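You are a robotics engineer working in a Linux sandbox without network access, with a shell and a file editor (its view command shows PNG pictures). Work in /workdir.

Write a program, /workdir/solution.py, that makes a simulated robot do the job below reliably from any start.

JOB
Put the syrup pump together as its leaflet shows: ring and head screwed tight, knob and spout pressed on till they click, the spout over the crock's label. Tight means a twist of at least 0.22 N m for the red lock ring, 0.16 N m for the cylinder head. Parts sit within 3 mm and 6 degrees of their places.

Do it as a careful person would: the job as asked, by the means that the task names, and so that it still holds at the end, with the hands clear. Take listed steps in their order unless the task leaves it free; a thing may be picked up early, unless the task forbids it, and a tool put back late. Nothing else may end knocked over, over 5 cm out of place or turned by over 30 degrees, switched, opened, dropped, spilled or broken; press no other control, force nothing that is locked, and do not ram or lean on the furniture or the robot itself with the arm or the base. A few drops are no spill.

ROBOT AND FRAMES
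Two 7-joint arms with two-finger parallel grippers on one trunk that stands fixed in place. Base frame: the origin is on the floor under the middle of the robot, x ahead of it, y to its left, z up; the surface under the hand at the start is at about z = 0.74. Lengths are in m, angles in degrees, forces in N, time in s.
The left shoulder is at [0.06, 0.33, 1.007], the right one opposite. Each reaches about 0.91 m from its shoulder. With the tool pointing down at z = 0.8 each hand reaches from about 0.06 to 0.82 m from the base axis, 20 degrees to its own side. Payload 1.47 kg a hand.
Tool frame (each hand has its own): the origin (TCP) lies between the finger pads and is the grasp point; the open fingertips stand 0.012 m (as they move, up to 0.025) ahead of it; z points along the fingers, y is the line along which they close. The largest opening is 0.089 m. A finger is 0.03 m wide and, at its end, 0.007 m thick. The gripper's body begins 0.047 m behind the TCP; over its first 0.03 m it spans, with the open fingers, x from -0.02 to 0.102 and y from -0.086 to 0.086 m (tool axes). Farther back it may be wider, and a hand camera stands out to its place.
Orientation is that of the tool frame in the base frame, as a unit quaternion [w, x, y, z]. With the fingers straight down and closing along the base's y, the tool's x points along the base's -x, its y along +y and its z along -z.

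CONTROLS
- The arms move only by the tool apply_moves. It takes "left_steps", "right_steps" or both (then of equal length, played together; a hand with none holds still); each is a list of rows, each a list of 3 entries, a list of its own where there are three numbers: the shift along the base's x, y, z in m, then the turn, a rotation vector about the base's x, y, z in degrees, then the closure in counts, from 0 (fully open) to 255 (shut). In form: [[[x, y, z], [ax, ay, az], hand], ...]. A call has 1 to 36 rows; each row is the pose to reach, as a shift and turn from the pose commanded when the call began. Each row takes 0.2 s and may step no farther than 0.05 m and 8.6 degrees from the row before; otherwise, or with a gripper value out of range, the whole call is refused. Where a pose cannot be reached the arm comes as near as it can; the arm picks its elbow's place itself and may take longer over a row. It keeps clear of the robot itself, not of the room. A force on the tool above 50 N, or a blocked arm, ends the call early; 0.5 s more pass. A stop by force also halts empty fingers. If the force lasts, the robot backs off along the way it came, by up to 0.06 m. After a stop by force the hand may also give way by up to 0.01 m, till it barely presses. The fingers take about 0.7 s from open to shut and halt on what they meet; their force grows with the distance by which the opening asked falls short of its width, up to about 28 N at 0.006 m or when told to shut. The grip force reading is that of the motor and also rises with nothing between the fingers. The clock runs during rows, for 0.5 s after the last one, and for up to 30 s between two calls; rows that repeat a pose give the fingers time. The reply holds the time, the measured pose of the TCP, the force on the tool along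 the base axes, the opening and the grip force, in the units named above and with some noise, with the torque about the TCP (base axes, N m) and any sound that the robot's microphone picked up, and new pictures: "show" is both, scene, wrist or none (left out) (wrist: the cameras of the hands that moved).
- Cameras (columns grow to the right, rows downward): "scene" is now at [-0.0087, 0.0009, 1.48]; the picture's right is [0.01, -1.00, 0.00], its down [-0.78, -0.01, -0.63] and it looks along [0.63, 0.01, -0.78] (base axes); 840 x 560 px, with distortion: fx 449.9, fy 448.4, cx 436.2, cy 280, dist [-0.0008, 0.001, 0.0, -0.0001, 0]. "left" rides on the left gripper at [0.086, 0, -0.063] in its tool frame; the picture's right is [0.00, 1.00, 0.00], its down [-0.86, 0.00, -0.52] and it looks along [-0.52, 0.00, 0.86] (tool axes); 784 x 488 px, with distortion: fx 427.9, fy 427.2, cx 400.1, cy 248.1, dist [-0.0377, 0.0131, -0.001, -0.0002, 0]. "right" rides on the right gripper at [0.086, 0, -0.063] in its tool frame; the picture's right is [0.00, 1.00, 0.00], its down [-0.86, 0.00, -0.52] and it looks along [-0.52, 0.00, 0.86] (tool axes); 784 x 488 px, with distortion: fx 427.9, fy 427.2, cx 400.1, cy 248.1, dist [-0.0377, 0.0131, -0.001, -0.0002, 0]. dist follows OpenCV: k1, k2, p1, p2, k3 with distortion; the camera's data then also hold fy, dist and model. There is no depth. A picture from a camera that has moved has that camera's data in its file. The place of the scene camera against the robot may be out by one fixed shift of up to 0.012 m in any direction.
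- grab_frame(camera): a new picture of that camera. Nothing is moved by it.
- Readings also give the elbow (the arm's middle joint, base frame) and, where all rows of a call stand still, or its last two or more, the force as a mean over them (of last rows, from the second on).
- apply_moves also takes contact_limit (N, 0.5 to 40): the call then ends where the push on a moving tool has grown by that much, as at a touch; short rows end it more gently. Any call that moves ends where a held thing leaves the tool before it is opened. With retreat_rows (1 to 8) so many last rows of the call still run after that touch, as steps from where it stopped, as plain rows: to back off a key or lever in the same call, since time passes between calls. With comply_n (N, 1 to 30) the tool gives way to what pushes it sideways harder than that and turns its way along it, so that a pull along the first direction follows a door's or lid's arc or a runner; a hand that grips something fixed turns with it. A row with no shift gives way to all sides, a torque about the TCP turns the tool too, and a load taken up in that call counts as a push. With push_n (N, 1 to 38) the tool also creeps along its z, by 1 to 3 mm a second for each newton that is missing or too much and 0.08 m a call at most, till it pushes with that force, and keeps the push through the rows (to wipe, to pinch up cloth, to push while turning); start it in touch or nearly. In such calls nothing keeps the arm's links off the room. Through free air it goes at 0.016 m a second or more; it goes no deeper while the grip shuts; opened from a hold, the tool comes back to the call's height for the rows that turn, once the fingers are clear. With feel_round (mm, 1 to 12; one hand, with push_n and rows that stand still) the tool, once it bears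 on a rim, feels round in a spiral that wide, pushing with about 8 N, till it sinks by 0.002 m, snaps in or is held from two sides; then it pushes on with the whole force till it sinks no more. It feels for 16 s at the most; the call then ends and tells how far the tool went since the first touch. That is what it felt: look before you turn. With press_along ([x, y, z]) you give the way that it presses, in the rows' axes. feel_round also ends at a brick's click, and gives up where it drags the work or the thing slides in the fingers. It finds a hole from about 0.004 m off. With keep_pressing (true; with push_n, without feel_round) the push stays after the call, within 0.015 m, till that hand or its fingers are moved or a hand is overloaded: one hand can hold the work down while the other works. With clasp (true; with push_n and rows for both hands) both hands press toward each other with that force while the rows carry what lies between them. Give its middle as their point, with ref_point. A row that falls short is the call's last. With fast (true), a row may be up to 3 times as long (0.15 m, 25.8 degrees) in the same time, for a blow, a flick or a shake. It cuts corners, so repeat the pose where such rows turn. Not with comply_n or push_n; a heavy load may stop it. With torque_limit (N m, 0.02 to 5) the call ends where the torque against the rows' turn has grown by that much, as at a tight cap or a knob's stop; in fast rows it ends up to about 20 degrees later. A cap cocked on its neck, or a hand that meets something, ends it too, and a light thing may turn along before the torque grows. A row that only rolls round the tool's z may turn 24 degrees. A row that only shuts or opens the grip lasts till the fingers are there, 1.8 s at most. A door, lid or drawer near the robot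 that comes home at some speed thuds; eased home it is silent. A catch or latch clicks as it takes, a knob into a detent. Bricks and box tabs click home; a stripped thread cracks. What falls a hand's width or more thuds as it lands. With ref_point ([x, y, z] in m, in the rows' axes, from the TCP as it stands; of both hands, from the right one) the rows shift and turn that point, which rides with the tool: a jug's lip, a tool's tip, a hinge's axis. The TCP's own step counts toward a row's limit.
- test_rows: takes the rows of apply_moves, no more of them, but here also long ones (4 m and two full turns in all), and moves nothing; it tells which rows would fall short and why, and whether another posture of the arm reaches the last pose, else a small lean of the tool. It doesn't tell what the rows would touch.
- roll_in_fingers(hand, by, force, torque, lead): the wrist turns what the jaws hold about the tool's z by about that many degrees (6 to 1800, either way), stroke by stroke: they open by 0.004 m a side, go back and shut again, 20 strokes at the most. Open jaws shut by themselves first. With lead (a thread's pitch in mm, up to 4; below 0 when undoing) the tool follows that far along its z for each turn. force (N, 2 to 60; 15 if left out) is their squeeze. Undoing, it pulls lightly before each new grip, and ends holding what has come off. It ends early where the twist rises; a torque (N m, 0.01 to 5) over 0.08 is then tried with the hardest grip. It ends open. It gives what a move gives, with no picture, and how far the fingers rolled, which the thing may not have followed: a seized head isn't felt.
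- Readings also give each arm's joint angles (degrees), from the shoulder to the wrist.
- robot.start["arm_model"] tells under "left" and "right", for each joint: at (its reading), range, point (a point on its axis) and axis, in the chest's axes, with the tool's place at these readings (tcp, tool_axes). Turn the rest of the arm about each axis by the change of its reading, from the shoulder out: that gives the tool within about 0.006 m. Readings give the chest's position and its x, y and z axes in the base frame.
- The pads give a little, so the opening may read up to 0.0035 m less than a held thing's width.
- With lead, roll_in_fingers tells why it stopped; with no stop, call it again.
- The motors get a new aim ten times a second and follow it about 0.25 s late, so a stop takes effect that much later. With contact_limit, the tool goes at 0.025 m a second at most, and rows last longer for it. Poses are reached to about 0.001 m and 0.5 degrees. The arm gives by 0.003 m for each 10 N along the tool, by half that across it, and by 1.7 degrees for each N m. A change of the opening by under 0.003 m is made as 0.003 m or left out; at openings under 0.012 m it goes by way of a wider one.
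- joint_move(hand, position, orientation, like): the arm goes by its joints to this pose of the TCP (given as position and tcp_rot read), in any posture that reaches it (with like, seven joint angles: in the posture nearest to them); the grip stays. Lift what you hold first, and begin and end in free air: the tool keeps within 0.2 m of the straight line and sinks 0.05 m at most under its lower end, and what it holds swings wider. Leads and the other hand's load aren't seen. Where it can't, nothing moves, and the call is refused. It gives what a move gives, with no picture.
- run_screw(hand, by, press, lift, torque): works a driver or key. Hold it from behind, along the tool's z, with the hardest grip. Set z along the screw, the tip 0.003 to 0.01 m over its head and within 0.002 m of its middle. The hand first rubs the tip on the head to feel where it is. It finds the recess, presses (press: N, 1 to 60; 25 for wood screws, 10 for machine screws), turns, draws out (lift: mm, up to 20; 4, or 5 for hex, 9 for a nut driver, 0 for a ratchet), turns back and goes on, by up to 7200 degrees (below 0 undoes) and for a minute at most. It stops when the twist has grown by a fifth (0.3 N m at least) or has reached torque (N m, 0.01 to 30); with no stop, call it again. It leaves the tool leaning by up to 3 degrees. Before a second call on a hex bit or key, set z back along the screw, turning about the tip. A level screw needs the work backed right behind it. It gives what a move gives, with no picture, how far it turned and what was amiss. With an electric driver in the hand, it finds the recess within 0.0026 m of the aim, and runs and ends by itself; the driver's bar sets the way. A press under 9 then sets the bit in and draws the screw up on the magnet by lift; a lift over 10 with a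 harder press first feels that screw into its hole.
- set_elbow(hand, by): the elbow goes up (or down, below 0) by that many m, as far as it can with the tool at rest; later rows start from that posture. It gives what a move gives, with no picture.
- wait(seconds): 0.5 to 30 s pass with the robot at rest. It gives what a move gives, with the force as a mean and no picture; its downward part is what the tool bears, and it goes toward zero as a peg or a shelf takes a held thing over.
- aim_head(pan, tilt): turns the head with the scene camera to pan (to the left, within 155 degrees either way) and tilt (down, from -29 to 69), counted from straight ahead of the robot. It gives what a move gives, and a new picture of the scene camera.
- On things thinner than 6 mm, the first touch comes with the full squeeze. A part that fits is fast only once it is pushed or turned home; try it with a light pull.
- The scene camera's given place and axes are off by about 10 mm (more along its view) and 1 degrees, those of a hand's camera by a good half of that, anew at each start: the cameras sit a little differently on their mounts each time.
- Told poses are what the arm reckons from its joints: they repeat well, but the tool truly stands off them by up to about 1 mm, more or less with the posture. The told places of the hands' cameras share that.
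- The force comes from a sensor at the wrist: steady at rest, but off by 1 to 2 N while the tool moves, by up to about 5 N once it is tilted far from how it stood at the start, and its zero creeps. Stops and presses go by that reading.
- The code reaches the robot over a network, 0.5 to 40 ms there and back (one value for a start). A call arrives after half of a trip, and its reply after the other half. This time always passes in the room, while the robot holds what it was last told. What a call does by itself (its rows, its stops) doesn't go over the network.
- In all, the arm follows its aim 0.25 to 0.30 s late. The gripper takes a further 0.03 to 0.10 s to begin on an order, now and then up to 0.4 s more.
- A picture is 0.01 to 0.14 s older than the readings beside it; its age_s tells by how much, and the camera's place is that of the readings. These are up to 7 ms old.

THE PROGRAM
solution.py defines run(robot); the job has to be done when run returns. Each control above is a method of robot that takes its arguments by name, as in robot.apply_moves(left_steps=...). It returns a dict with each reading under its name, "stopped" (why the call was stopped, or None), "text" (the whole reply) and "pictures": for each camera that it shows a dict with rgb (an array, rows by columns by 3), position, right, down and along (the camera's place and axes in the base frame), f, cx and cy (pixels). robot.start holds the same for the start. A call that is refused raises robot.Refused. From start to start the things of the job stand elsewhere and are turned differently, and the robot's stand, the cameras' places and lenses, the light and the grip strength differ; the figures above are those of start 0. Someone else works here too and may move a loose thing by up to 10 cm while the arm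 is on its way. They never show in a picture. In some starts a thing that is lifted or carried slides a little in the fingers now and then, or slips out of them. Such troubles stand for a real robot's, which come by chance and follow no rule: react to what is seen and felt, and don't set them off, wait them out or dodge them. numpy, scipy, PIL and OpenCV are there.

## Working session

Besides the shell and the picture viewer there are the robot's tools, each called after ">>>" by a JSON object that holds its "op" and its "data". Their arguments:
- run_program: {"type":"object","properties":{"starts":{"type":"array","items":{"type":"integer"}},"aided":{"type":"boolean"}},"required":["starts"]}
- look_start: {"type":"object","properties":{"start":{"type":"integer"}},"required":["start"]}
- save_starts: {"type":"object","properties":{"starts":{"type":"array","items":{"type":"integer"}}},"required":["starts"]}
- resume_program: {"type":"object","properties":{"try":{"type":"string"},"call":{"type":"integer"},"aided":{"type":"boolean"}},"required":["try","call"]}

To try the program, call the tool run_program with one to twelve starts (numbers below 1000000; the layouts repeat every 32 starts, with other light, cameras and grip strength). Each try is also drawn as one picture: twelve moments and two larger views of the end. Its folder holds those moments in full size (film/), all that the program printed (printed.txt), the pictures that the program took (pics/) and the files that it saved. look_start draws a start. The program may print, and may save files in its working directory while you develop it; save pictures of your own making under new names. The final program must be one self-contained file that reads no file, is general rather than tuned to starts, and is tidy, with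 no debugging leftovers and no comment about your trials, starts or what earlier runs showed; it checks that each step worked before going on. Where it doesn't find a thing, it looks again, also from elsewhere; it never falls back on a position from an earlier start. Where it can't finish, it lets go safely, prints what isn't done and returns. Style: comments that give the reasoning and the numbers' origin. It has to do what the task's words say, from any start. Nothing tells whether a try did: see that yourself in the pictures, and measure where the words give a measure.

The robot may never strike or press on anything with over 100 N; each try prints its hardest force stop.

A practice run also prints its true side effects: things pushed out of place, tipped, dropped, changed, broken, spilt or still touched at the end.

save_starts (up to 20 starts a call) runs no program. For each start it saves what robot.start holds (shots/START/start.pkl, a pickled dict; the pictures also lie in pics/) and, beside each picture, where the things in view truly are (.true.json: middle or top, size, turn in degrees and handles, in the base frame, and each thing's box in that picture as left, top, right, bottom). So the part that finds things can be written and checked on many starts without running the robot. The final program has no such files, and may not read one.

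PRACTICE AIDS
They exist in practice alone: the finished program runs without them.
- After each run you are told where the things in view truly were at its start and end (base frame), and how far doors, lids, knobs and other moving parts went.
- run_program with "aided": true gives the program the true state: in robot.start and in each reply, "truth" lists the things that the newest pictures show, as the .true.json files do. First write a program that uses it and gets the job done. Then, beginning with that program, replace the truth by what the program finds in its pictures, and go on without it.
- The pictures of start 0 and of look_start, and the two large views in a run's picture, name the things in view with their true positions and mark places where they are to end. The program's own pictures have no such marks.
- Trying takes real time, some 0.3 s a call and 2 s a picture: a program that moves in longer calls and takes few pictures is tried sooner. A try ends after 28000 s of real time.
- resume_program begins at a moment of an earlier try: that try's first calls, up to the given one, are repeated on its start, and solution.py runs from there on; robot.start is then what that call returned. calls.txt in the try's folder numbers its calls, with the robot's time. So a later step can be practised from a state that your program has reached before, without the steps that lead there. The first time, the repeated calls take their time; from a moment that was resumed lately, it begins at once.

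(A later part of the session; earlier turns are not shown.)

```bash
cd /workdir && cat src/70_job.py | head -420
```

```text
# ---------------------------------------------------------------------------------------------
# The job
# ---------------------------------------------------------------------------------------------

PITCH = 2  # mm for each turn, of both threads
# Where a part is tried next if it doesn't go in: two rings, finer than its play of about 2 mm.
SPIRAL = MM * np.vstack([0 * X, 1.8 * turn(Z, [0, 180, 60, 240, 120, 300]) @ X,
                         3.6 * turn(Z, np.arange(0, 360, 36)) @ X])
RISER = Grip(22, 120, 104, (RISER_X, 0), (0, 180))  # where the pump is held to slide it
WALL = Grip(5, 88, 70, (82.5, 0), (90, 270))  # ... and the empty crock


def lettering(view, crock, others):
    """How strongly light and dark alternate along the middle of the crock's +x wall.

    The wall is glossy and mirrors the table, so the label is told by its letters, not its colour.
    Gives None if the view doesn't show that place.
    """
    points = carry(crock, np.mgrid[85.5:86, -25:25:0.5, 38:66].T[:, :, 0] * MM)
    seen = view.sees(points.reshape(-1, 3), others).reshape(points.shape[:2])
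    light = np.log(sample(view.rgb, view.project(points)).mean(2) + 10)
    fine, broad = (ndimage.gaussian_filter(light, (1, width)) for width in (1, 6))
    return np.mean(abs(fine - broad)[seen]) if seen.mean() > 0.3 else None


class Job:
    def __init__(self, robot):
        self.link, self.bench = Link(robot), Bench()
        self.arms = [Arm(self.link, side, self.bench) for side in ('left', 'right')]
        self.arm = self.arms[0]  # the one at work; the other is parked
        self.crock = self.bench.crock
        self.plan = Plan()  # the last one
        self.failures = []  # (arm, tool pose) of the plans that didn't work for this part

    def use(self, arm):
        self.arms[arm is self.arms[0]].park()
        self.arm = arm
        return arm

    def spotter(self, place):
        """The arm that looks at a place: the nearer one."""
        return self.use(min(self.arms, key=lambda arm: norm(arm.chain.shoulder - place)
                            - 0.1 * (arm is self.arm)))

    # Finding things

    def survey(self):
        """Each hand looks down on its half of the bench from six places. Its fingers stand at
        three openings in these pictures, which so tell as well where its camera truly sits.
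        """
        groups = []
        stations = [(0.38, 0.41), (0.63, 0.41), (0.68, 0.19), (0.66, -0.03), (0.38, -0.03),
                    (0.38, 0.19)]
        for arm in map(self.use, self.arms):
            shots = []
            for (x, y), opening in zip(stations, [0.019, 0.054, WIDEST, 0.019, 0.054, WIDEST]):
                eye = np.array([x, y * arm.sign, 1.16])
                ahead = turn_onto(-Z, [max(0.52 - x, 0), 0, TABLE - eye[2]])
                rotation = ahead @ turn(Z, 90 * arm.sign) @ turn(Y, 31) @ DOWN
                arm.go(pose(rotation, eye - rotation @ CAMERA[:3, 3]))
                arm.grip(opening)
                shots.append(arm.shoot())
            arm.camera, _ = camera_in_tool(shots)
            # Most of what the pictures show is grey table.
            pixels = np.vstack([picture['rgb'][::8, ::8].reshape(-1, 3) for picture, _ in shots])
            arm.grey = np.median((pixels + 1.0) / (pixels.mean(1, keepdims=True) + 1), 0)
            groups.append([arm.view(*shot) for shot in shots])
        self.bench.find_all(groups)
        for thing in self.bench.things:
            if thing.pose is None:
                self.search_for(thing)
        self.bench.strangers = strange_heights(sum(groups, []), self.bench.standing())

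    def search_for(self, thing, least=LIKELY):
        """Looks for a thing anew, all over the bench if need be. Gives whether it was found, with
        some least match.
        """
        spots = [np.array([x, y, TABLE]) for x in (0.35, 0.58, 0.81) for y in (-0.3, 0.03, 0.36)]
        hint = np.r_[thing.hint, TABLE]
        best = None, 0
        for spot in [hint] + sorted(spots, key=lambda spot: norm(spot - hint)):
            arm = self.spotter(spot)
            eyes = spot + 0.36 * Z + 0.1 * turn(Z, [60, 180, 300]) @ X
            views = [arm.look_from(eye, spot) for eye in eyes]
            found = [self.bench.find(thing, [views], spot - 0.2, spot + 0.2)]
            if thing.fallen:
                found.append(self.bench.find(thing, [views], spot - 0.15, spot + 0.15, True))
            best = max(best, *found, key=lambda one: one[1])
            if best[1] > (SURE + LIKELY) / 2:
                break
        if best[1] > least:
            self.bench.put(thing, best[0])
        return best[1] > least

    def recover(self, thing):
        """Finds a lost thing. A load would block the view, so that has to be put back first."""
        if self.arm.held or not self.search_for(thing, FAINT):
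            raise Trouble(f"the {thing.name} isn't to be seen")

    def locate(self, thing, views):
        """Measures a thing in close views. Gives whether they showed it about where it was
        thought to be. If they didn't show it at all, it is looked for anew.
        """
        before, middle = thing.pose, thing.middle
        frame, match = thing.measure(before, views, 6)
        if match < SURE:  # someone may have moved it, by up to 0.1 m
            found = self.bench.find(thing, [views], middle - 0.13, middle + 0.13)
            frame, match = found if found[1] > max(1.1 * match, LIKELY) else (frame, match)
        if match < FAINT:
            thing.not_at += (middle[:2],)
            self.recover(thing)
            return False
        self.bench.put(thing, frame)
        return norm(thing.middle - middle) < 0.025

    @staticmethod
    def still_there(thing, views):
        """A last look, as someone may have moved the thing while the hand came. If a load hides
        all but some 150 pixels of its outline, the touch has to tell.
        """
        if sum(view.outline(thing.shape, thing.pose)[2].sum() for view in views) < 150:
            return True
        return fit(thing.shape, thing.pose, views, (0.5, 0.5, 0.5, 1, 1, 1), 2)[1] > FAINT

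    def find_label(self):
        """Looks whether the label is on the crock's near end; else it is on the far one."""
        bench, crock = self.bench, self.crock
        if crock.pose is None:
            self.recover(crock)
        for aside in (0, 0.1, -0.1):
            wall, eye = carry(crock.pose, [[0.085, 0, 0.05], [0.24, aside, 0.26]])
            view = self.spotter(wall).look_from(eye, wall)
            if self.locate(crock, [view]):
                score = lettering(view, crock.pose, bench.standing())
                if score is not None:
                    # The letters give about 0.2, the bare wall about 0.01.
                    bench.label = bench.label if score > 0.06 else -bench.label
                    return bench.put(crock, crock.pose)
        raise Trouble("the crock's near end is hidden")

    # Taking a part and putting it down

    def planner(self, part, crock):
        """A planner for carrying a part, with the crock at some pose."""
        things = self.bench.standing(part, self.crock) + [(self.crock.shape, crock)]
        relief = Relief(things, self.bench.strangers, (part.shape, part.pose))
        return Planner(self.arms, relief, self.failures)

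    def way_onto(self, part, crock, ceiling=np.inf):
        seat = crock @ part.seat(part.loose)
        return self.planner(part, crock).carrying(part, part.pose, seat, ceiling)

    def way_to(self, thing, grip):
        planner = Planner(self.arms, self.bench.round_about(thing), self.failures)
        return planner.bearing(grip, self.bench.placed(thing))

    def make_room(self, part):
        """Slides the crock aside if that makes an awkward part much easier to take and put on."""
        now, ceiling = self.crock.pose, self.way_onto(part, self.crock.pose).cost - 5
        handle = (self.bench.body, RISER) if self.bench.levels else (self.crock, WALL)
        on_crock = part.middle[2] > TABLE + 0.08
        if ceiling < 6 or on_crock or not self.way_to(*handle).arm:
            return
        options = [(20 * np.hypot(x, y) + abs(yaw) / 30, pose(turn(Z, yaw), [x, y, 0]))
                   for x, y, yaw in product((0.05, 0, -0.04, -0.08, -0.13),
                                            (-0.05, 0, 0.03, 0.07, 0.12), (-30, 0, 30))]
        foot = CROCK.skin[CROCK.skin[:, 2] < 3.5 * MM][::3]
        relief, best = self.bench.relief(self.crock), None
        for bother, change in sorted(options, key=lambda option: option[0]):
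            place = shifted(now, change[:3, 3]) @ pose(change[:3, :3])
            room = relief.room(carry(np.array([now, *line(now, place, 0.01)]), foot)).min(1)
            if room.min() >= min(room[0], 6 * MM) and room[-1] > 8 * MM:
                plan = self.way_onto(part, place, ceiling - bother)
                if plan.arm:
                    best, ceiling = place, plan.cost + bother
        if best is None:
            return
        arm = self.reach_for(*handle)
        if near(self.crock.pose, now, 6 * MM, 4):
            arm.seize(handle[1].width)
            hold = inverse(arm.tool) @ self.crock.pose
            arm.move(best @ inverse(hold), 4, contact_limit=12)
            self.bench.put(self.crock, arm.tool @ hold)
        arm.release()
        self.inspect(handle[0])  # it may have turned in the fingers

    def make_plan(self, part):
        """Plans a part's way onto the pump, or, if no one grasp will do, to a better pose on the
        bench. Gives whether it is the first.
        """
        self.plan = self.way_onto(part, self.crock.pose)
        if self.plan.arm:
            return True
        planner = self.planner(part, self.crock.pose)
        spot = planner.relief.free_spot(part.shape.reach + 0.04)
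        # A part that stands on a peg can be turned there; else it is laid on the table.
        stops = [turned(part.pose, turn(Z, yaw), part.pose[:3, 3]) for yaw in (90, -90, 180)
                 if lean(part.pose) < 12 and 0 not in part.rests]
        for rest, yaw in product(part.rests + part.halfway, range(0, 360, 45)):
            stop = pose(turn(Z, yaw) @ turn(X, rest)) @ pose(place=-part.shape.middle)
            stops.append(shifted(stop, spot - carry(stop, part.shape.skin)[:, 2].min() * Z))
        seat, ceiling = self.bench.placed(part, part.loose), 90
        for stop in map(part.tidied, stops):
            first = planner.carrying(part, part.pose, stop, ceiling)
            if first.arm:
                second = planner.carrying(part, stop, seat, min(ceiling - first.cost, 30))
                if second.arm:
                    self.plan, ceiling = first, first.cost + second.cost - 1
        if not self.plan.arm:
            part.pose = None
            raise Trouble('no hand can get at it')
        return False

    def approach(self, part):
        """Brings the open fingers over a part. Gives whether the plan leads onto the pump."""
        for attempt in range(5):
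            if not attempt or not self.way_onto(part, self.crock.pose).arm:
                self.make_room(part)
            self.make_plan(part)
            first, arm = self.plan, self.use(self.plan.arm)
            if not self.locate(part, arm.look_closely(first.pick, part.middle)):
                continue
            direct = self.make_plan(part)
            # What was measured holds only for the posture from which it was seen.
            pick = self.plan.pick
            if self.plan.arm is arm and angle_between(pick[:3, 2], first.pick[:3, 2]) < 35:
                arm.grip((self.plan.grip.width + GAPE) * MM)
                top = carry(part.pose, part.shape.skin)[:, 2].max()
                up = Z - pick[2, 1] * pick[:3, 1]  # along the pads' faces
                arm.go(shifted(pick, (top + 0.02 - carry(pick, arm.bulk)[:, 2].min()) * up / up[2]))
                if self.still_there(part, [arm.look()]):
                    return direct
        raise Trouble("its place couldn't be made out")

    def take(self, part):
        """Picks a part up. Gives whether it is held so that it can go onto the pump."""
        if part.pose is None:
            self.recover(part)
        direct = self.approach(part)
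        arm, plan = self.arm, self.plan
        touched = arm.touches(plan.pick, step=4)
        seen = inverse(arm.tool) @ plan.start
        if touched:  # e.g. on what the part leans against; enough of it may be between the pads
            grips = [grip for grip in part.grips if grip.width == plan.grip.width]
            x, _, z = carry(seen, np.array([grip.contact for grip in grips])).T
            inside = np.minimum(15 * MM - abs(x), fingertip(plan.grip.width * MM) - z)
            if inside.max() < 2 * MM:
                raise Trouble('the fingers came down on something')
            plan.grip = grips[np.argmax(inside)]
        arm.seize(plan.grip.width)
        # The pads centre the part and square it up; only errors along their faces stay.
        rotation = turn(swing(inverse(plan.grasp), seen) * Y, 1) @ plan.grasp[:3, :3].T
        contact = plan.grip.contact
        arm.hold = pose(rotation, carry(seen, contact) * [1, 0, 1]) @ pose(place=-contact)
        arm.held, part.pose = part, plan.start
        arm.move(raised(arm.tool, 35), 5)
        return direct

    def set_down(self, frame):
        """Puts the held part on the bench."""
        arm, part = self.arm, self.arm.held
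        tool = frame @ inverse(arm.hold)
        arm.go(raised(tool, 35))
        arm.touches(raised(tool, -3))
        self.bench.put(part, part.tidied(frame))
        arm.release()

    def let_go(self):
        """After a trouble: puts a held part back where it was, and frees the fingers."""
        if self.arm.held:
            self.set_down(self.arm.held.pose)
        elif self.arm.tool[2, 3] < TALLEST:
            self.arm.release()

    # Putting a part on the pump

    def check_hold(self, views):
        """Measures the held part in the fingers. The camera sees it from one side only, so what
        was known before the grip is kept for a small part, unless it has clearly slid.
        """
        arm, part = self.arm, self.arm.held
        if part.sketch:  # from so near, any of the spring's coils passes for its end
            return
        views, up = [view.from_tool() for view in views], arm.hold[:3, 2]
        slack = (0.7, 4, 2 * (part is not self.bench.cover) + 0.3, 3, 0.2, 3)
        axes = np.c_[np.cross(Y, up), Y, up]
        kept = fit(part.shape, arm.hold, views, [0.05] * 6, 0.5)
        slid = fit(part.shape, arm.hold, views, slack, 8, axes=axes, pivot=self.plan.grip.contact)
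        if slid[1] > kept[1] + 0.12 * part.round:
            arm.hold = slid[0]

    def opening_for(self, part, views):
        """The pose in which a part enters, from a fit of just the piece that takes it."""
        bench, seat = self.bench, self.bench.placed(part, part.entry)
        # The plunger's rod can lean; the pump body only has play in the crock.
        host, slack = bench.plunger, (1.5, 1.5, 0.02, 2, 2, 1)
        if part is bench.body:
            host, slack = self.crock, (0.02, 0.02, 2, 2, 2, 0.2)
        elif part.entry < MOUTH + 10:
            host, slack = bench.body, (0.02, 0.02, 1, 2, 2, 1)
        pivot = carry(inverse(bench.placed(host)), seat[:3, 3])
        frame, match = fit(host.shape, bench.placed(host), views, slack, 4,
                           [(bench.pump(host), self.crock.pose)], pivot=pivot)
        if match < FAINT:
            return seat
        facing = heading(seat if part.x else frame)
        return pose(turn(Z, facing), [*carry(frame, pivot)[:2], seat[2, 3]])

    def aim(self, part):
        """Brings the held part over its opening, and gives the pose in which it enters there."""
        arm = self.arm
        for _ in range(3):
            seat = self.bench.placed(part, part.entry)
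            views = arm.look_closely(seat @ inverse(arm.hold), seat[:3, 3])
            self.check_hold(views)
            if self.locate(self.crock, arm.past_load(views)):
                tool = self.bench.placed(part, part.entry) @ inverse(arm.hold)
                arm.go(raised(tool, 25))
                arm.touches(raised(tool, 10))
                last = [arm.look()]
                self.check_hold(last)
                if self.still_there(self.crock, arm.past_load(last)):
                    return self.opening_for(part, arm.past_load(views + last))
        raise Trouble("the crock's place couldn't be made out")

    def put_on(self, part):
        """Lowers the held part into its place on the pump and lets go of it."""
        arm, entry = self.arm, self.aim(part)
        if part is self.bench.body:
            entry = self.ease_into_crock(entry)
        elif part.entry > part.loose:
            entry = self.feel_into(part, entry)
        if part is self.bench.head:  # it straightens a leaning rod on its way to the cylinder
            entry = shifted(entry, 0.6 * (self.bench.placed(part, part.entry) - entry)[:3, 3])
        end = raised(entry, part.loose - part.entry) @ inverse(arm.hold)
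        if part.entry == part.loose:
            arm.settle(raised(end, 3), arm.hold[:3, 3])
        # The spout mustn't click yet: it can't be turned once it has, and is squared up first.
        if part.drops or part is self.bench.spout:
            arm.touches(end)
        elif not arm.touches(raised(end, -9 - 0.6 * part.rubs), 5 + part.rubs) and not part.rubs:
            raise Trouble('it came down on nothing')
        short = (arm.tool - end)[2, 3] / MM
        if short > 4 and not part.push:
            raise Trouble(f'it stuck {short:.0f} mm short of its seat')
        proud = short if part.push and short > 3 else 0
        self.bench.mount(part, part.home if part.drops else part.loose + proud)
        arm.release()

    def feel_into(self, part, entry):
        """Lowers the held part into its opening, trying round about if it lands on the rim."""
        arm = self.arm
        for offset in SPIRAL:
            tool = shifted(entry, offset) @ inverse(arm.hold)
            arm.settle(raised(tool, 4), arm.hold[:3, 3])
            arm.touches(raised(tool, -9 - 0.6 * part.rubs), 3 + part.rubs, 1.5)
            if arm.tool[2, 3] < tool[2, 3] - 4.5 * MM:
                return shifted(entry, offset)
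            arm.move(raised(tool, 8), 5)
            self.check_hold([arm.look()])  # the rim may have shifted it in the fingers
        raise Trouble("it doesn't go in")

    def ease_into_crock(self, entry):
        """The body has 2 mm of play and the rim no lead-in: so one end goes in first, tilted and
        well clear of its wall, and slides up to that wall before the other end comes down.
        """
        arm = self.arm
        steps = (8, 6, 7), (8, -8, 7), (-3, -8, 7), (-2, -12, 0), (-1, -30, 0)  # inward, up, tilt
        for aside, yaw in ((0, 0), (0, 0), (1.5, 0), (-1.5, 0), (0, 1), (0, -1)):
            ways = np.array([[
                entry @ pose(turn(Z, yaw), np.array([-side * inward, aside, up]) * MM)
                @ turned(pose(), turn(Y, side * tilt), side * BODY.high[0] * X) @ inverse(arm.hold)
                for inward, up, tilt in steps] for side in (-1, 1)])
            slack = np.minimum(arm.chain.slack(ways).min(1), 0.03)
            above, inside, at_wall, level, deeper = ways[np.argmax(slack)]
            arm.settle(above, arm.hold[:3, 3])
            if not arm.touches(inside, 4):
                arm.move(at_wall, 3)
                if not (arm.touches(level, 5, 1) or arm.touches(deeper, 5)):
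                    return entry @ pose(turn(Z, yaw), aside * MM * Y)
            arm.move(raised(arm.tool, 12 + (above - arm.tool)[2, 3] / MM), 5)
            entry = self.aim(arm.held)  # the touch may have shifted both the crock and the body
        raise Trouble("it doesn't go into the crock")

    # Fastening a part

    def reach_for(self, thing, grip):
        """Brings the open fingers round a part that is on the pump, or round the crock's wall."""
        for _ in range(4):
            self.plan = self.way_to(thing, grip)
            if not self.plan.arm:
                raise Trouble('no hand can get at it')
            arm = self.use(self.plan.arm)
            seen = self.inspect(thing)
            if near(seen, self.plan.start, 0.025, 20) and self.arm is arm:
                tool = seen @ self.plan.grasp
                arm.grip((grip.width + GAPE) * MM if grip.width else 0)
                arm.go(raised(tool, 45))
                if self.still_there(self.crock, [arm.look()]):
                    arm.touches(tool)
                    if not near(arm.tool, tool, 8 * MM, 4):
                        raise Trouble('the fingers came down on something')
                    return arm
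        raise Trouble("the crock's place couldn't be made out")

    def press(self, part, clicks):
        """Presses a push fit home, no harder than it takes."""
        arm = self.reach_for(part, part.push)
        free = arm.read('contact_force')
        if part.push.width:
            # The pads square the spout up by its tube. Held there it would jam askew, so they
            # let go again and press on its cap.
            arm.seize(part.push.width)
            arm.grip((part.push.width + 3) * MM)
        for force in (14, 20, 26, 32, 36, 38, 38):
            arm.push(force, free)
            if self.link.clicks > clicks:
                break
        arm.ease(free)
        arm.release()
```

```bash
cd /workdir && sed -n 420,600p src/70_job.py
```

```text
        arm.release()
        if part.clicks and self.link.clicks == clicks:
            raise Trouble("it didn't click")

    def stroke(self, part, axis):
        """How far the hand can go back about a thread's axis, clear and at ease, and how far it
        can turn from there.
        """
        arm, relief, angles = self.arm, self.bench.round_about(part), np.arange(-150, 151, 10)
        frames, now = turned(arm.tool, turn(Z, angles), axis), len(angles) // 2
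        costs = arm.effort(frames, relief) + relief.crowding(carry(raised(frames, -3), arm.bulk))
        joints = arm.chain.solve(frames)[0][:, :6]
        free = (costs < costs[now] + 3) & np.all(abs(joints - joints[now]) < 45, 1)
        runs = ndimage.label(free | (abs(angles) <= 20))[0]
        nearest = sorted(angles[runs == runs[now]], key=abs)[:16]
        return max(nearest), np.ptp(nearest)

    def screw(self, part):
        """Runs a ring down its thread in strokes, clockwise, and tightens it.

        By its own weight the crock holds just 0.2 N m, so toward the thread's end the hand presses
        it onto the table. There the strokes are slow as well, since a stop takes effect late.
        """
        grip = part.grips[0]
        arm = self.reach_for(part, grip)
        axis = (arm.tool @ inverse(self.plan.grasp))[:3, 3]
        by, span = self.stroke(part, axis)
        start = raised(turned(arm.tool, turn(Z, by), axis), -self.bench.levels[part])
        snug, tight, wound = False, False, 0
        while wound < 5 * 360:
            level = self.bench.levels[part]
            left = 360 * (level - part.home) / PITCH
            back = turn(Z, np.linspace(-by, 0, int(by / 8) + 2))
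            arm.follow(turned(raised(start, level), back, axis))
            free, slack = arm.read('contact_force'), arm.twist(axis)
            arm.seize(grip.width)
            if snug or left < 120:
                arm.push(11, free)
            if snug:
                snug, tight = False, self.tighten(part, axis, slack)
            elif left < 120:
                snug = arm.circle(axis, -min(span, 59), 3, torque_limit=0.16)
                snug = snug or arm.twist(axis) - slack > 0.12
            else:
                by = min(span, left - 90)
                snug = arm.circle(axis, -by, sink=PITCH * by / 360, torque_limit=0.16)
            arm.ease(free)
            if tight:
                return arm.release()
            by = max(swing(arm.tool, start)[2], 3)
            wound += by
            self.bench.mount(part, max(level - PITCH * by / 360, part.home + 0.1))
            arm.grip((grip.width + GAPE) * MM)
        raise Trouble("it doesn't get tight")

    def tighten(self, part, axis, slack):
        """Twists a snug ring in small steps, reading the twist at rest, until that is well over
        what the job asks. Gives whether it got there.
        """
        for step in range(20):
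            self.arm.circle(axis, -1.5)
            twist = self.arm.twist(axis) - slack
            if twist > part.torque + 0.14:
                return True
            if step > 5 and twist < 0.08:
                break
        return False

    # Checking

    def inspect(self, thing):
        """Makes sure that a part is on the pump, and gives its pose there. It is seen from where
        the hand works on it, or from above if it lies deep in a tube.
        """
        bench = self.bench
        for _ in range(3):
            frame = bench.placed(thing)
            if thing.drops:
                mouth = bench.placed(thing, MOUTH)[:3, 3]
                views = [self.arm.look_from(mouth + 0.17 * Z, mouth)]
            else:
                views = self.arm.look_closely(frame @ self.plan.grasp, frame[:3, 3])
            if self.locate(self.crock, views):
                break
        guess, rest = bench.placed(thing), [(bench.pump(thing), self.crock.pose)]
        if thing is self.crock:
            return guess
        frame, match = fit(thing.sketch or thing.shape, guess, views, (2, 2, 2, 2, 2, 1), 4, rest)
        if match * thing.evidence(frame, views, rest) > 0.7 * FAINT:
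            return shifted(guess, (frame - guess)[:3, 3] * [1, 1, 0])
        if self.search_for(thing):
            bench.mount(thing, None)
            raise Trouble("it isn't on the pump")
        print(f"{thing.name}: it was felt to go on and lies nowhere else, but can't be made out")
        return guess

    def assemble(self, part, clicks):
        """Does one step of the leaflet, from whatever state an earlier try has left."""
        levels = self.bench.levels
        for _ in range(3):
            if part not in levels:
                if self.take(part):
                    self.put_on(part)
                else:
                    self.set_down(self.plan.goal)
                    if part.fallen:  # turned halfway, it may drop over or roll on
                        self.recover(part)
        if part not in levels:
            raise Trouble("it couldn't be brought within reach")
        if part.torque and levels[part] != part.home:
            self.screw(part)
        elif levels[part] != part.home and self.link.clicks == clicks:
            self.press(part, clicks)
        self.bench.mount(part, part.home)
        self.inspect(part)

    def collect(self):
        """Gets ready for another try. Whatever went wrong may have moved the crock."""
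        self.let_go()
        if self.plan.arm:
            self.failures.append((self.plan.arm, self.plan.pick))
        if self.crock.pose is not None:
            self.recover(self.crock)

    def persist(self, name, step, *arguments):
        """Tries a step until it works, a few times at most. Gives whether it did."""
        self.failures = []
        for attempt in range(7):
            try:
                if attempt:
                    self.collect()
                step(*arguments)
                return True
            except Trouble as trouble:
                print(f'{name}: {trouble}')
        return False

    def finish(self):
        for arm in (self.arm, *self.arms):
            arm.park()


def run(robot):
    job = Job(robot)
    left = list(job.bench.parts)
    if job.persist('survey', job.survey) and job.persist('label', job.find_label):
        while left and job.persist(left[0].name, job.assemble, left[0], job.link.clicks):
            del left[0]
    if left:
        job.persist('letting go', job.let_go)
    job.persist('parking', job.finish)
    print('Not done: ' + ', '.join(part.name for part in left) if left else 'The pump is together.')
```

```bash
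cd /workdir && cat src/40_bench.py
```

```text
# ---------------------------------------------------------------------------------------------
# What is known of the bench and of the things on it
# ---------------------------------------------------------------------------------------------

TALLEST = TABLE + 0.28  # nothing on the bench stands higher than the leaflet
# Matches: what only the right thing gives, what others seldom give, and the least that it gives.
SURE, LIKELY, FAINT = 0.38, 0.29, 0.2


class Trouble(Exception):
    """Something didn't work; the step may be tried again."""


def cheapest(options, costs):
    if np.isinf(costs).all():
        raise Trouble('the arm finds no room there')
    return options[np.unravel_index(np.argmin(costs), costs.shape)]


@dataclass
class Grip:
    """Where the pads take a part, in mm in its frame."""

    width: float
    height: float  # of the contact on the gripped axis
    floor: float  # the height that the fingers mustn't pass; if greater, they come from the foot
    at: tuple = (0, 0)  # where that axis stands
    spins: tuple = tuple(range(0, 360, 15))  # of the hand about it; at 90 it closes along x
    corner: bool = False  # whether one finger only has room for a corner, in a small hole

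    @property
    def contact(self):
        return np.array([*self.at, self.height]) * MM


@dataclass(eq=False)
class Part:
    """A thing on the bench. Its heights on the pump are in mm above the pump body's foot."""

    name: str
    shape: Shape
    colour: tuple
    grips: list = ()  # the best first
    x: float = CYLINDER_X  # where its axis stands on the pump body
    entry: float = MOUTH  # height of its foot where it first has to fit
    loose: float = 0  # ... where it rests before it is fastened, or is let go to drop in
    home: float = 0  # ... in the end
    torque: float = None  # N m that it has to be screwed tight with
    push: Grip = None  # how the fingers bear on it, if it is a push fit
    rubs: float = 0  # N that it may take to slide it in
    clicks: bool = False
    rests: tuple = (0,)  # leans in which it rests on a flat top
    leans: tuple = ()  # further ones, against something
    halfway: tuple = ()  # further ones in which it is put down, on its way to being turned over
    round: bool = True
    two_ended: bool = False  # either end may go down
    sealed: bool = False  # whether it wears the blue seal
    sketch: Shape = None  # what is searched for, if not its shape
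    pose: np.ndarray = None  # while it lies on the bench
    hint: tuple = (0.55, 0)  # where it is looked for first if it gets lost
    not_at: tuple = ()  # places where it was thought to be, and a close look didn't show it
    fallen: bool = False

    @cached_property
    def attitudes(self):
        """Rotations for each lean, in steps that move no point by more than 8 mm."""
        found = []
        for tilt in self.rests + self.leans:
            radius = self.shape.reach * (np.sin(np.radians(abs(tilt))) if self.round else 1)
            count = 2 * int(np.pi * radius / (8 * MM) + 0.5) or 1
            found.append(turn(Z, np.arange(count) * 360 / count) @ turn(X, tilt))
        return np.concatenate(found)

    @property
    def middle(self):
        return carry(self.pose, self.shape.middle)

    @property
    def drops(self):
        """Whether its place lies deeper in a tube than the fingers can follow."""
        return self.loose - self.home > 10

    def seat(self, height):
        """Its pose in the crock's frame, at a height."""
        return pose(place=np.array([self.x, 0, CROCK_FLOOR + height]) * MM)

    def flipped(self, frame, axis):
        return turned(frame, turn(axis, 180), carry(frame, self.shape.middle))

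    def with_lean(self, frame, degrees):
        """A pose tipped about the part's middle until it has a given lean."""
        axis = unit(np.cross(Z, frame[:3, 2]) + 1e-9 * X)
        return turned(frame, turn(axis, degrees - lean(frame)), carry(frame, self.shape.middle))

    def tidied(self, frame):
        """The same pose, with a round part's y axis level and a two-ended one's foot down."""
        if self.two_ended and lean(frame) > 90:
            frame = self.flipped(frame, frame[:3, 0])
        if self.round:
            up = frame[:3, 2]
            level = unit(np.cross(Z, up) + 1e-6 * Y)
            frame = pose(np.c_[np.cross(level, up), level, up], frame[:3, 3])
        return frame

    def measure(self, guess, views, reach):
        """The part's pose near a guess, and how well it matches the views in edges and colour.

        A lean is hard to see exactly, so one in which the part rests is taken if it fits as well.
        """
        tilt = 6 if self.fallen or len(self.rests + self.leans) > 1 else 0.02
        rise = reach / 2 if self.grips else 0.2  # what is never lifted stands on the table
        slack = tilt, tilt, 5, reach / 2, reach / 2, rise
        frame, match = fit(self.shape, guess, views, slack, reach)
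        rest = min(np.abs(self.rests), key=lambda degrees: abs(degrees - lean(frame)))
        if tilt > 1 and abs(rest - lean(frame)) < 8:
            resting = self.with_lean(frame, rest)
            resting = fit(self.shape, resting, views, (0.02, 0.02, 2, 2, 2, 2), 2)
            if resting[1] > 0.88 * match:
                frame, match = resting
        if self.sketch:  # a thin wire's edges are about a fifth less clear than a solid part's
            match = np.sqrt(match * fit(self.sketch, frame, views, [1] * 6, 1)[1]) / 0.8
        return self.tidied(frame), match * self.evidence(frame, views)

    def evidence(self, frame, views, others=()):
        """Less than 1 where the part lacks its colour, or its seal where that faces a view."""
        hits = [1]
        for view in views:
            points, coloured = carry(frame, self.shape.sparse), view.coloured(self.colour)
            if self.sealed:
                facing = Ball.CIRCLE @ unit(carry(inverse(frame), view.eye)) > 0.6
                points = carry(frame, SEAL[facing])
                coloured = cv2.dilate(view.coloured(BLUE), disc(2))
            points = points[view.sees(points, [(self.shape, frame), *others])]
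            hits.extend(view.at(coloured, view.project(points)))
        return min(1, 0.2 + 1.6 * np.mean(hits))

    def shown(self, frame, views):
        """Less than 1 unless two of the views show most of the part."""
        seen = sum(view.sees(carry(frame, self.shape.sparse)) for view in views) / len(views[:2])
        return min(1, 1.3 * np.minimum(seen, 1).mean())


def cover_side(frame, views):
    """The cover's plate looks the same from both sides: only its fin tells which one is up."""
    up, down = sorted([frame, frame @ pose(turn(X, 180), 2 * MM * Z)], key=lean)
    return up if fit(FIN, up, views, [1] * 6, 2)[1] > 0.7 * FAINT else down


def masked(views, things, margin):
    """Copies of views in which some (shape, pose) are blanked out."""
    copies = [copy(view) for view in views]
    for view in copies:
        view.open = view.open.copy()
        for shape, frame in things:
            for solid in shape.solids:
                view.blind(carry(frame, solid.hull), margin)
    return copies


class Relief:
    """The heights of everything on the bench, to keep a hand clear of it."""

    LOW, CELL, SIZE = np.array([0, -0.8]), 2 * MM, (560, 800)
    MARGINS = np.array([1, 4, 8, 16]) * MM
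    COSTS = np.array([np.inf, 5, 1.5, 0.4, 0])  # by how many of the margins are kept

    def __init__(self, things, strangers=np.zeros(SIZE, np.float32), on_top=None):
        """Things are (shape, pose). Under the one on top, e.g. on a peg, nothing is in the way."""
        heights = np.full(self.SIZE, TABLE, np.float32)
        for shape, frame in things:
            points = carry(frame, shape.skin)
            np.maximum.at(heights.reshape(-1), self.cells(points), points[:, 2].astype(np.float32))
        self.heights = cv2.morphologyEx(heights, cv2.MORPH_CLOSE, np.ones((3, 3), np.uint8))
        if on_top:
            covered = Relief([on_top]).heights > TABLE + MM
            self.heights[covered] = np.minimum(self.heights[covered], TABLE + BOARD_TOP * MM)
        self.widened = [cv2.dilate(self.heights, disc(m / self.CELL + 0.5)) for m in self.MARGINS]
        self.strangers = strangers

    def cells(self, points):
        index = ((points[..., :2] - self.LOW) / self.CELL + 0.5).astype(int)
        return np.ravel_multi_index(np.moveaxis(index, -1, 0), self.SIZE, mode='clip')

    def under(self, points):
        return self.heights.take(self.cells(points))

    def crowding(self, points):
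        """A cost for each set of points: 0 in free air, more the nearer it is to something, and
        infinite at a touch. Its lowest points, the fingertips, may pass closely over a top.
        """
        cells, z = self.cells(points), points[..., 2]
        over_lowest = (z - z.min(-1, keepdims=True)) / 2
        kept = sum(np.all(z - heights.take(cells) > np.minimum(margin, over_lowest) + MM, -1)
                   for heights, margin in zip(self.widened, self.MARGINS))
        return self.COSTS[kept] + 10 * np.sqrt(np.mean(z < self.strangers.take(cells), -1))

    def room(self, points):
        """How far bare table reaches all round these points."""
        bare = (self.heights < TABLE + MM) & (self.strangers == 0)
        return ndimage.distance_transform_edt(bare).take(self.cells(points)) * self.CELL

    def free_spot(self, radius):
        """The place nearest to the robot with bare table all round it."""
        places = np.argwhere(np.ones(self.SIZE)) * self.CELL + self.LOW
        best = np.argmax(np.minimum(self.room(places), radius) - 0.05 * norm(places - [0.45, 0]))
        return np.r_[places[best], TABLE]


def strange_heights(views, things):
    """How high things that aren't the pump's may stand, in Relief's cells; 0 on bare table.

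    In a view, bare table is what can be reached from round the known things without crossing an
    edge. Anything may stand on a place up to the level at which a view sees bare table, or a
    known thing, right through it.
    """
    known = np.uint8(Relief(things).heights[::2, ::2] > TABLE + MM)
    points = np.argwhere(np.ones(known.shape)) * 2 * Relief.CELL + Relief.LOW
    points = np.c_[points, np.full(len(points), TABLE)]
    beside = points[(cv2.dilate(known, disc(5)) > known).ravel()]
    open_air = []
    for view, rest in zip(views, masked(views, things, 6)):
        plain = np.uint8(norm(np.hypot(*view.gradient)) < 2.5 * view.grain + 3)
        plain = cv2.erode(cv2.medianBlur(plain, 3), disc(2))
        _, patches = cv2.connectedComponents(plain & rest.open)
        votes = np.bincount(view.at(patches, view.project(beside)), minlength=patches.max() + 1)
        bare = np.uint8((votes >= 25)[patches] & (patches > 0) | (rest.open < view.open))
        open_air.append(cv2.erode(cv2.dilate(bare, disc(7)), disc(3)) & view.open)
    heights, rising = np.zeros(len(points), np.float32), np.arange(len(points))
    for z in np.arange(4 * MM, TALLEST - TABLE, 8 * MM):
        rising = rising[~np.any([view.at(image, view.project(points[rising] + z * Z))
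                                 for view, image in zip(views, open_air)], 0)]
        heights[rising] = TABLE + z + 4 * MM
    heights = heights.reshape(known.shape)
    # Up to the table's edge there is only air; that and the rim are no place to put things.
    heights[:np.argmax(np.mean(heights == 0, 1) > 0.15) + 2] = TABLE
    return np.kron(heights, np.ones((2, 2), np.float32))


class Bench:
    """The pump's parts in the order of the leaflet, and where everything was last seen."""

    def __init__(self):
        self.crock = Part('crock', CROCK, BROWN, round=False)
        self.board = Part('drying board', BOARD, GREEN, round=False)
        # The pads lie on both legs of the spout's bend.
        by_tube = Grip(12, 40, 30, (8, 0), (0, 180))
        # A cover that lies upside down is taken between its small hole and its raised end. Stood
        # on its edge a little past the upright, it then drops over by itself.
        by_hole = Grip(28, -1, 8.3, (72.5, 0), (90, 270), corner=True)
        self.parts = [
            Part('pump body', BODY, GREY, [Grip(38, 114, 98, (CYLINDER_X, 0))], x=0, entry=94,
                 halfway=(101, -101), round=False),
            Part('cover', COVER, GREY, [Grip(8, 11, 4, (FIN_X, 0), (90, 270)), by_hole], x=0,
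                 loose=94, home=94, halfway=(70, -70), round=False),
            Part('lock ring', RING, RED, [Grip(55, 7, 2)], loose=103, home=97, torque=0.22,
                 leans=(15,), two_ended=True),
            Part('small ball', SMALL_BALL, YELLOW, [Grip(13, 6.35, 1.8)], RISER_X, entry=129.5,
                 loose=129.5, home=106.6),
            Part('large ball', LARGE_BALL, BLUE, [Grip(19, 9.5, 3)], loose=MOUTH, home=15.5),
            Part('spring', SPRING, GREY, [Grip(28, 57, 44)], loose=88, home=24, rests=(0, 90),
                 leans=(15, 30, 45, 60, 75), two_ended=True, sketch=WIRE),
            Part('plunger', PLUNGER, ANY, [Grip(12, height, 42) for height in (62, 74, 86)],
                 loose=94, home=94, push=Grip(0, 99.5, 95), rubs=9, sealed=True, rests=(0, 97),
                 leans=tuple(range(11, 90, 11))),
            Part('cylinder head', HEAD, GREY, [Grip(50, 11, 6.5), Grip(50, 5, 16)],
                 entry=ROD_TOP - 14, loose=123, home=117, torque=0.16, leans=(15,), halfway=(90,)),
            *[Part('collar', COLLAR, ORANGE, [Grip(26, 7, 2)], entry=ROD_TOP, loose=height,
                   home=height, rests=(0, 90), leans=(30,), two_ended=True)
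              for height in (134, 146)],
            Part('knob', KNOB, BLACK, [Grip(40, 17, -6), Grip(40, 15, 26)], entry=ROD_TOP,
                 loose=178.5, home=177, push=Grip(0, 31.5, 27), rubs=7, clicks=True,
                 rests=(0, 53, 90, 180)),
            Part('spout', SPOUT, GREY, [Grip(30, 11, -8, spins=(0, 90, 180, 270)), by_tube],
                 RISER_X, loose=114, home=111, push=by_tube, clicks=True, rests=(108, -108),
                 leans=(0,), round=False)]
        self.body, self.cover, self.plunger, self.head, self.spout = (
            self.parts[i] for i in (0, 1, 6, 7, 11))
        self.things = [self.crock, self.board] + self.parts
        self.levels = {}  # the parts that are on the pump, with the heights of their feet
        self.strangers = np.zeros(Relief.SIZE, np.float32)
        self.label = -X  # the way that the crock's label faces

    def standing(self, *without):
        """Shape and pose of everything whose place is known."""
        return [(thing.shape, thing.pose) for thing in self.things
                if thing.pose is not None and thing not in without]

    def relief(self, *without):
        return Relief(self.standing(*without), self.strangers)

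    def pump(self, *without):
        """The shape of the crock with what is on it."""
        return Shape(*CROCK.solids, *[Placed(solid, part.seat(level)[:3, 3])
                                      for part, level in self.levels.items() if part not in without
                                      for solid in part.shape.solids])

    def placed(self, part, level=None):
        """A part's pose on the pump, at a level or where it is now."""
        if part is self.crock:
            return part.pose
        return self.crock.pose @ part.seat(self.levels[part] if level is None else level)

    def round_about(self, part):
        """The relief that a hand has to keep clear of when it reaches for a part on the pump."""
        pump = [] if part is self.crock else [(self.pump(part), self.crock.pose)]
        return Relief(self.standing(self.crock) + pump, self.strangers)

    def mount(self, part, level):
        """Notes that a part is on the pump, or (without a level) that it isn't after all."""
        if level is None:
            del self.levels[part]
        else:
            part.pose, part.hint, self.levels[part] = None, self.crock.pose[:2, 3], level
        self.crock.shape, self.crock.colour = self.pump(), ANY if self.levels else BROWN

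    def put(self, thing, frame):
        """Notes where a thing lies. Heights are seen less well than places, so a thing that is
        seen near the table or the board's top is taken to lie on it.
        """
        if thing is self.crock:  # its ends differ only by the label, which stays on its side
            facing = heading(frame) + 180 * (frame[:3, 0] @ self.label < 0)
            frame = pose(turn(Z, facing), [*frame[:2, 3], TABLE])
            self.label = frame[:3, 0]
        gaps = carry(frame, thing.shape.skin)[:, 2].min() - TABLE - np.array([0, BOARD_TOP * MM])
        gap = min(gaps, key=abs)
        thing.pose = shifted(frame, -gap * Z) if gap < 4 * MM else frame
        thing.hint = thing.middle[:2]

    def find(self, thing, groups, low, high, freely=False):
        """The best (pose, match) for a thing between two corners, away from all known things.

        The two arms reckon their places a little differently, so each one's views are a group.
        """
        known = self.standing(thing, self.board, self.cover)
        if freely:  # it may lie on the crock too, but isn't one of the small parts that are there
            known = self.standing(thing, self.board, self.cover, self.crock)
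            known += [(part.shape, self.placed(part)) for part in list(self.levels)[2:]]
        ground = Relief([(top.shape, top.pose) for top in (self.board, self.cover)
                         if top is not thing and top.pose is not None])
        # Foreign things that are wider than any small part are rich in chance matches.
        clutter = cv2.morphologyEx(np.uint8(self.strangers > TABLE + MM), cv2.MORPH_OPEN,
                                   disc(32 * MM / Relief.CELL))

        def odds(places):
            doubts = sum(norm(places[..., :2] - place) < 0.04 for place in thing.not_at)
            return 0.7 ** (doubts + clutter.take(ground.cells(places)) * (not thing.sealed))

        guesses = [(*guess, views) for views in (masked(group, known, 3) for group in groups)
                   for guess in (search_freely(thing, views, low, high) if freely else
                                 search(thing, views, ground.under, odds, low, high))]
        guesses = sorted(guesses, key=lambda guess: -guess[0])[:12]
        # The votes tell a place better than an attitude: more of these are tried at the best ones.
        trials = [(poses[0], views) for _, poses, views in guesses]
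        trials += [(guess, views) for _, poses, views in guesses[:2 * (len(thing.rests) > 1)]
                   for guess in poses[1:25]]
        found = [(None, 0)]
        for guess, views in trials:
            middle = carry(guess, thing.shape.middle)
            views = sorted(views, key=lambda view: norm(view.eye - middle) - view.sees(middle))[:3]
            # What isn't round looks much the same when it is turned end for end.
            for end in [guess] if thing.round else [guess, thing.flipped(guess, Z)]:
                frame, match = thing.measure(end, views, 7)
                found.append((frame, match * odds(middle) * thing.shown(frame, views)))
            if len(found) > 4 and max(match for _, match in found) > SURE:
                break
        frame, match = max(found, key=lambda one: one[1])
        if match and thing is self.cover and thing.fallen:
            frame = cover_side(frame, views)
        return frame, match

    def find_all(self, groups):
        """Finds the large things first; the table round them tells where the others can be."""
        for things in (self.things[:4], self.things[4:]):
            for thing in things:
                frame, match = self.find(thing, groups, (0.2, -0.5), (0.95, 0.58))
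                if match > LIKELY:
                    self.put(thing, frame)
                elif match:
                    thing.hint = frame[:2, 3]
            self.strangers = strange_heights(sum(groups, []), self.standing())
```

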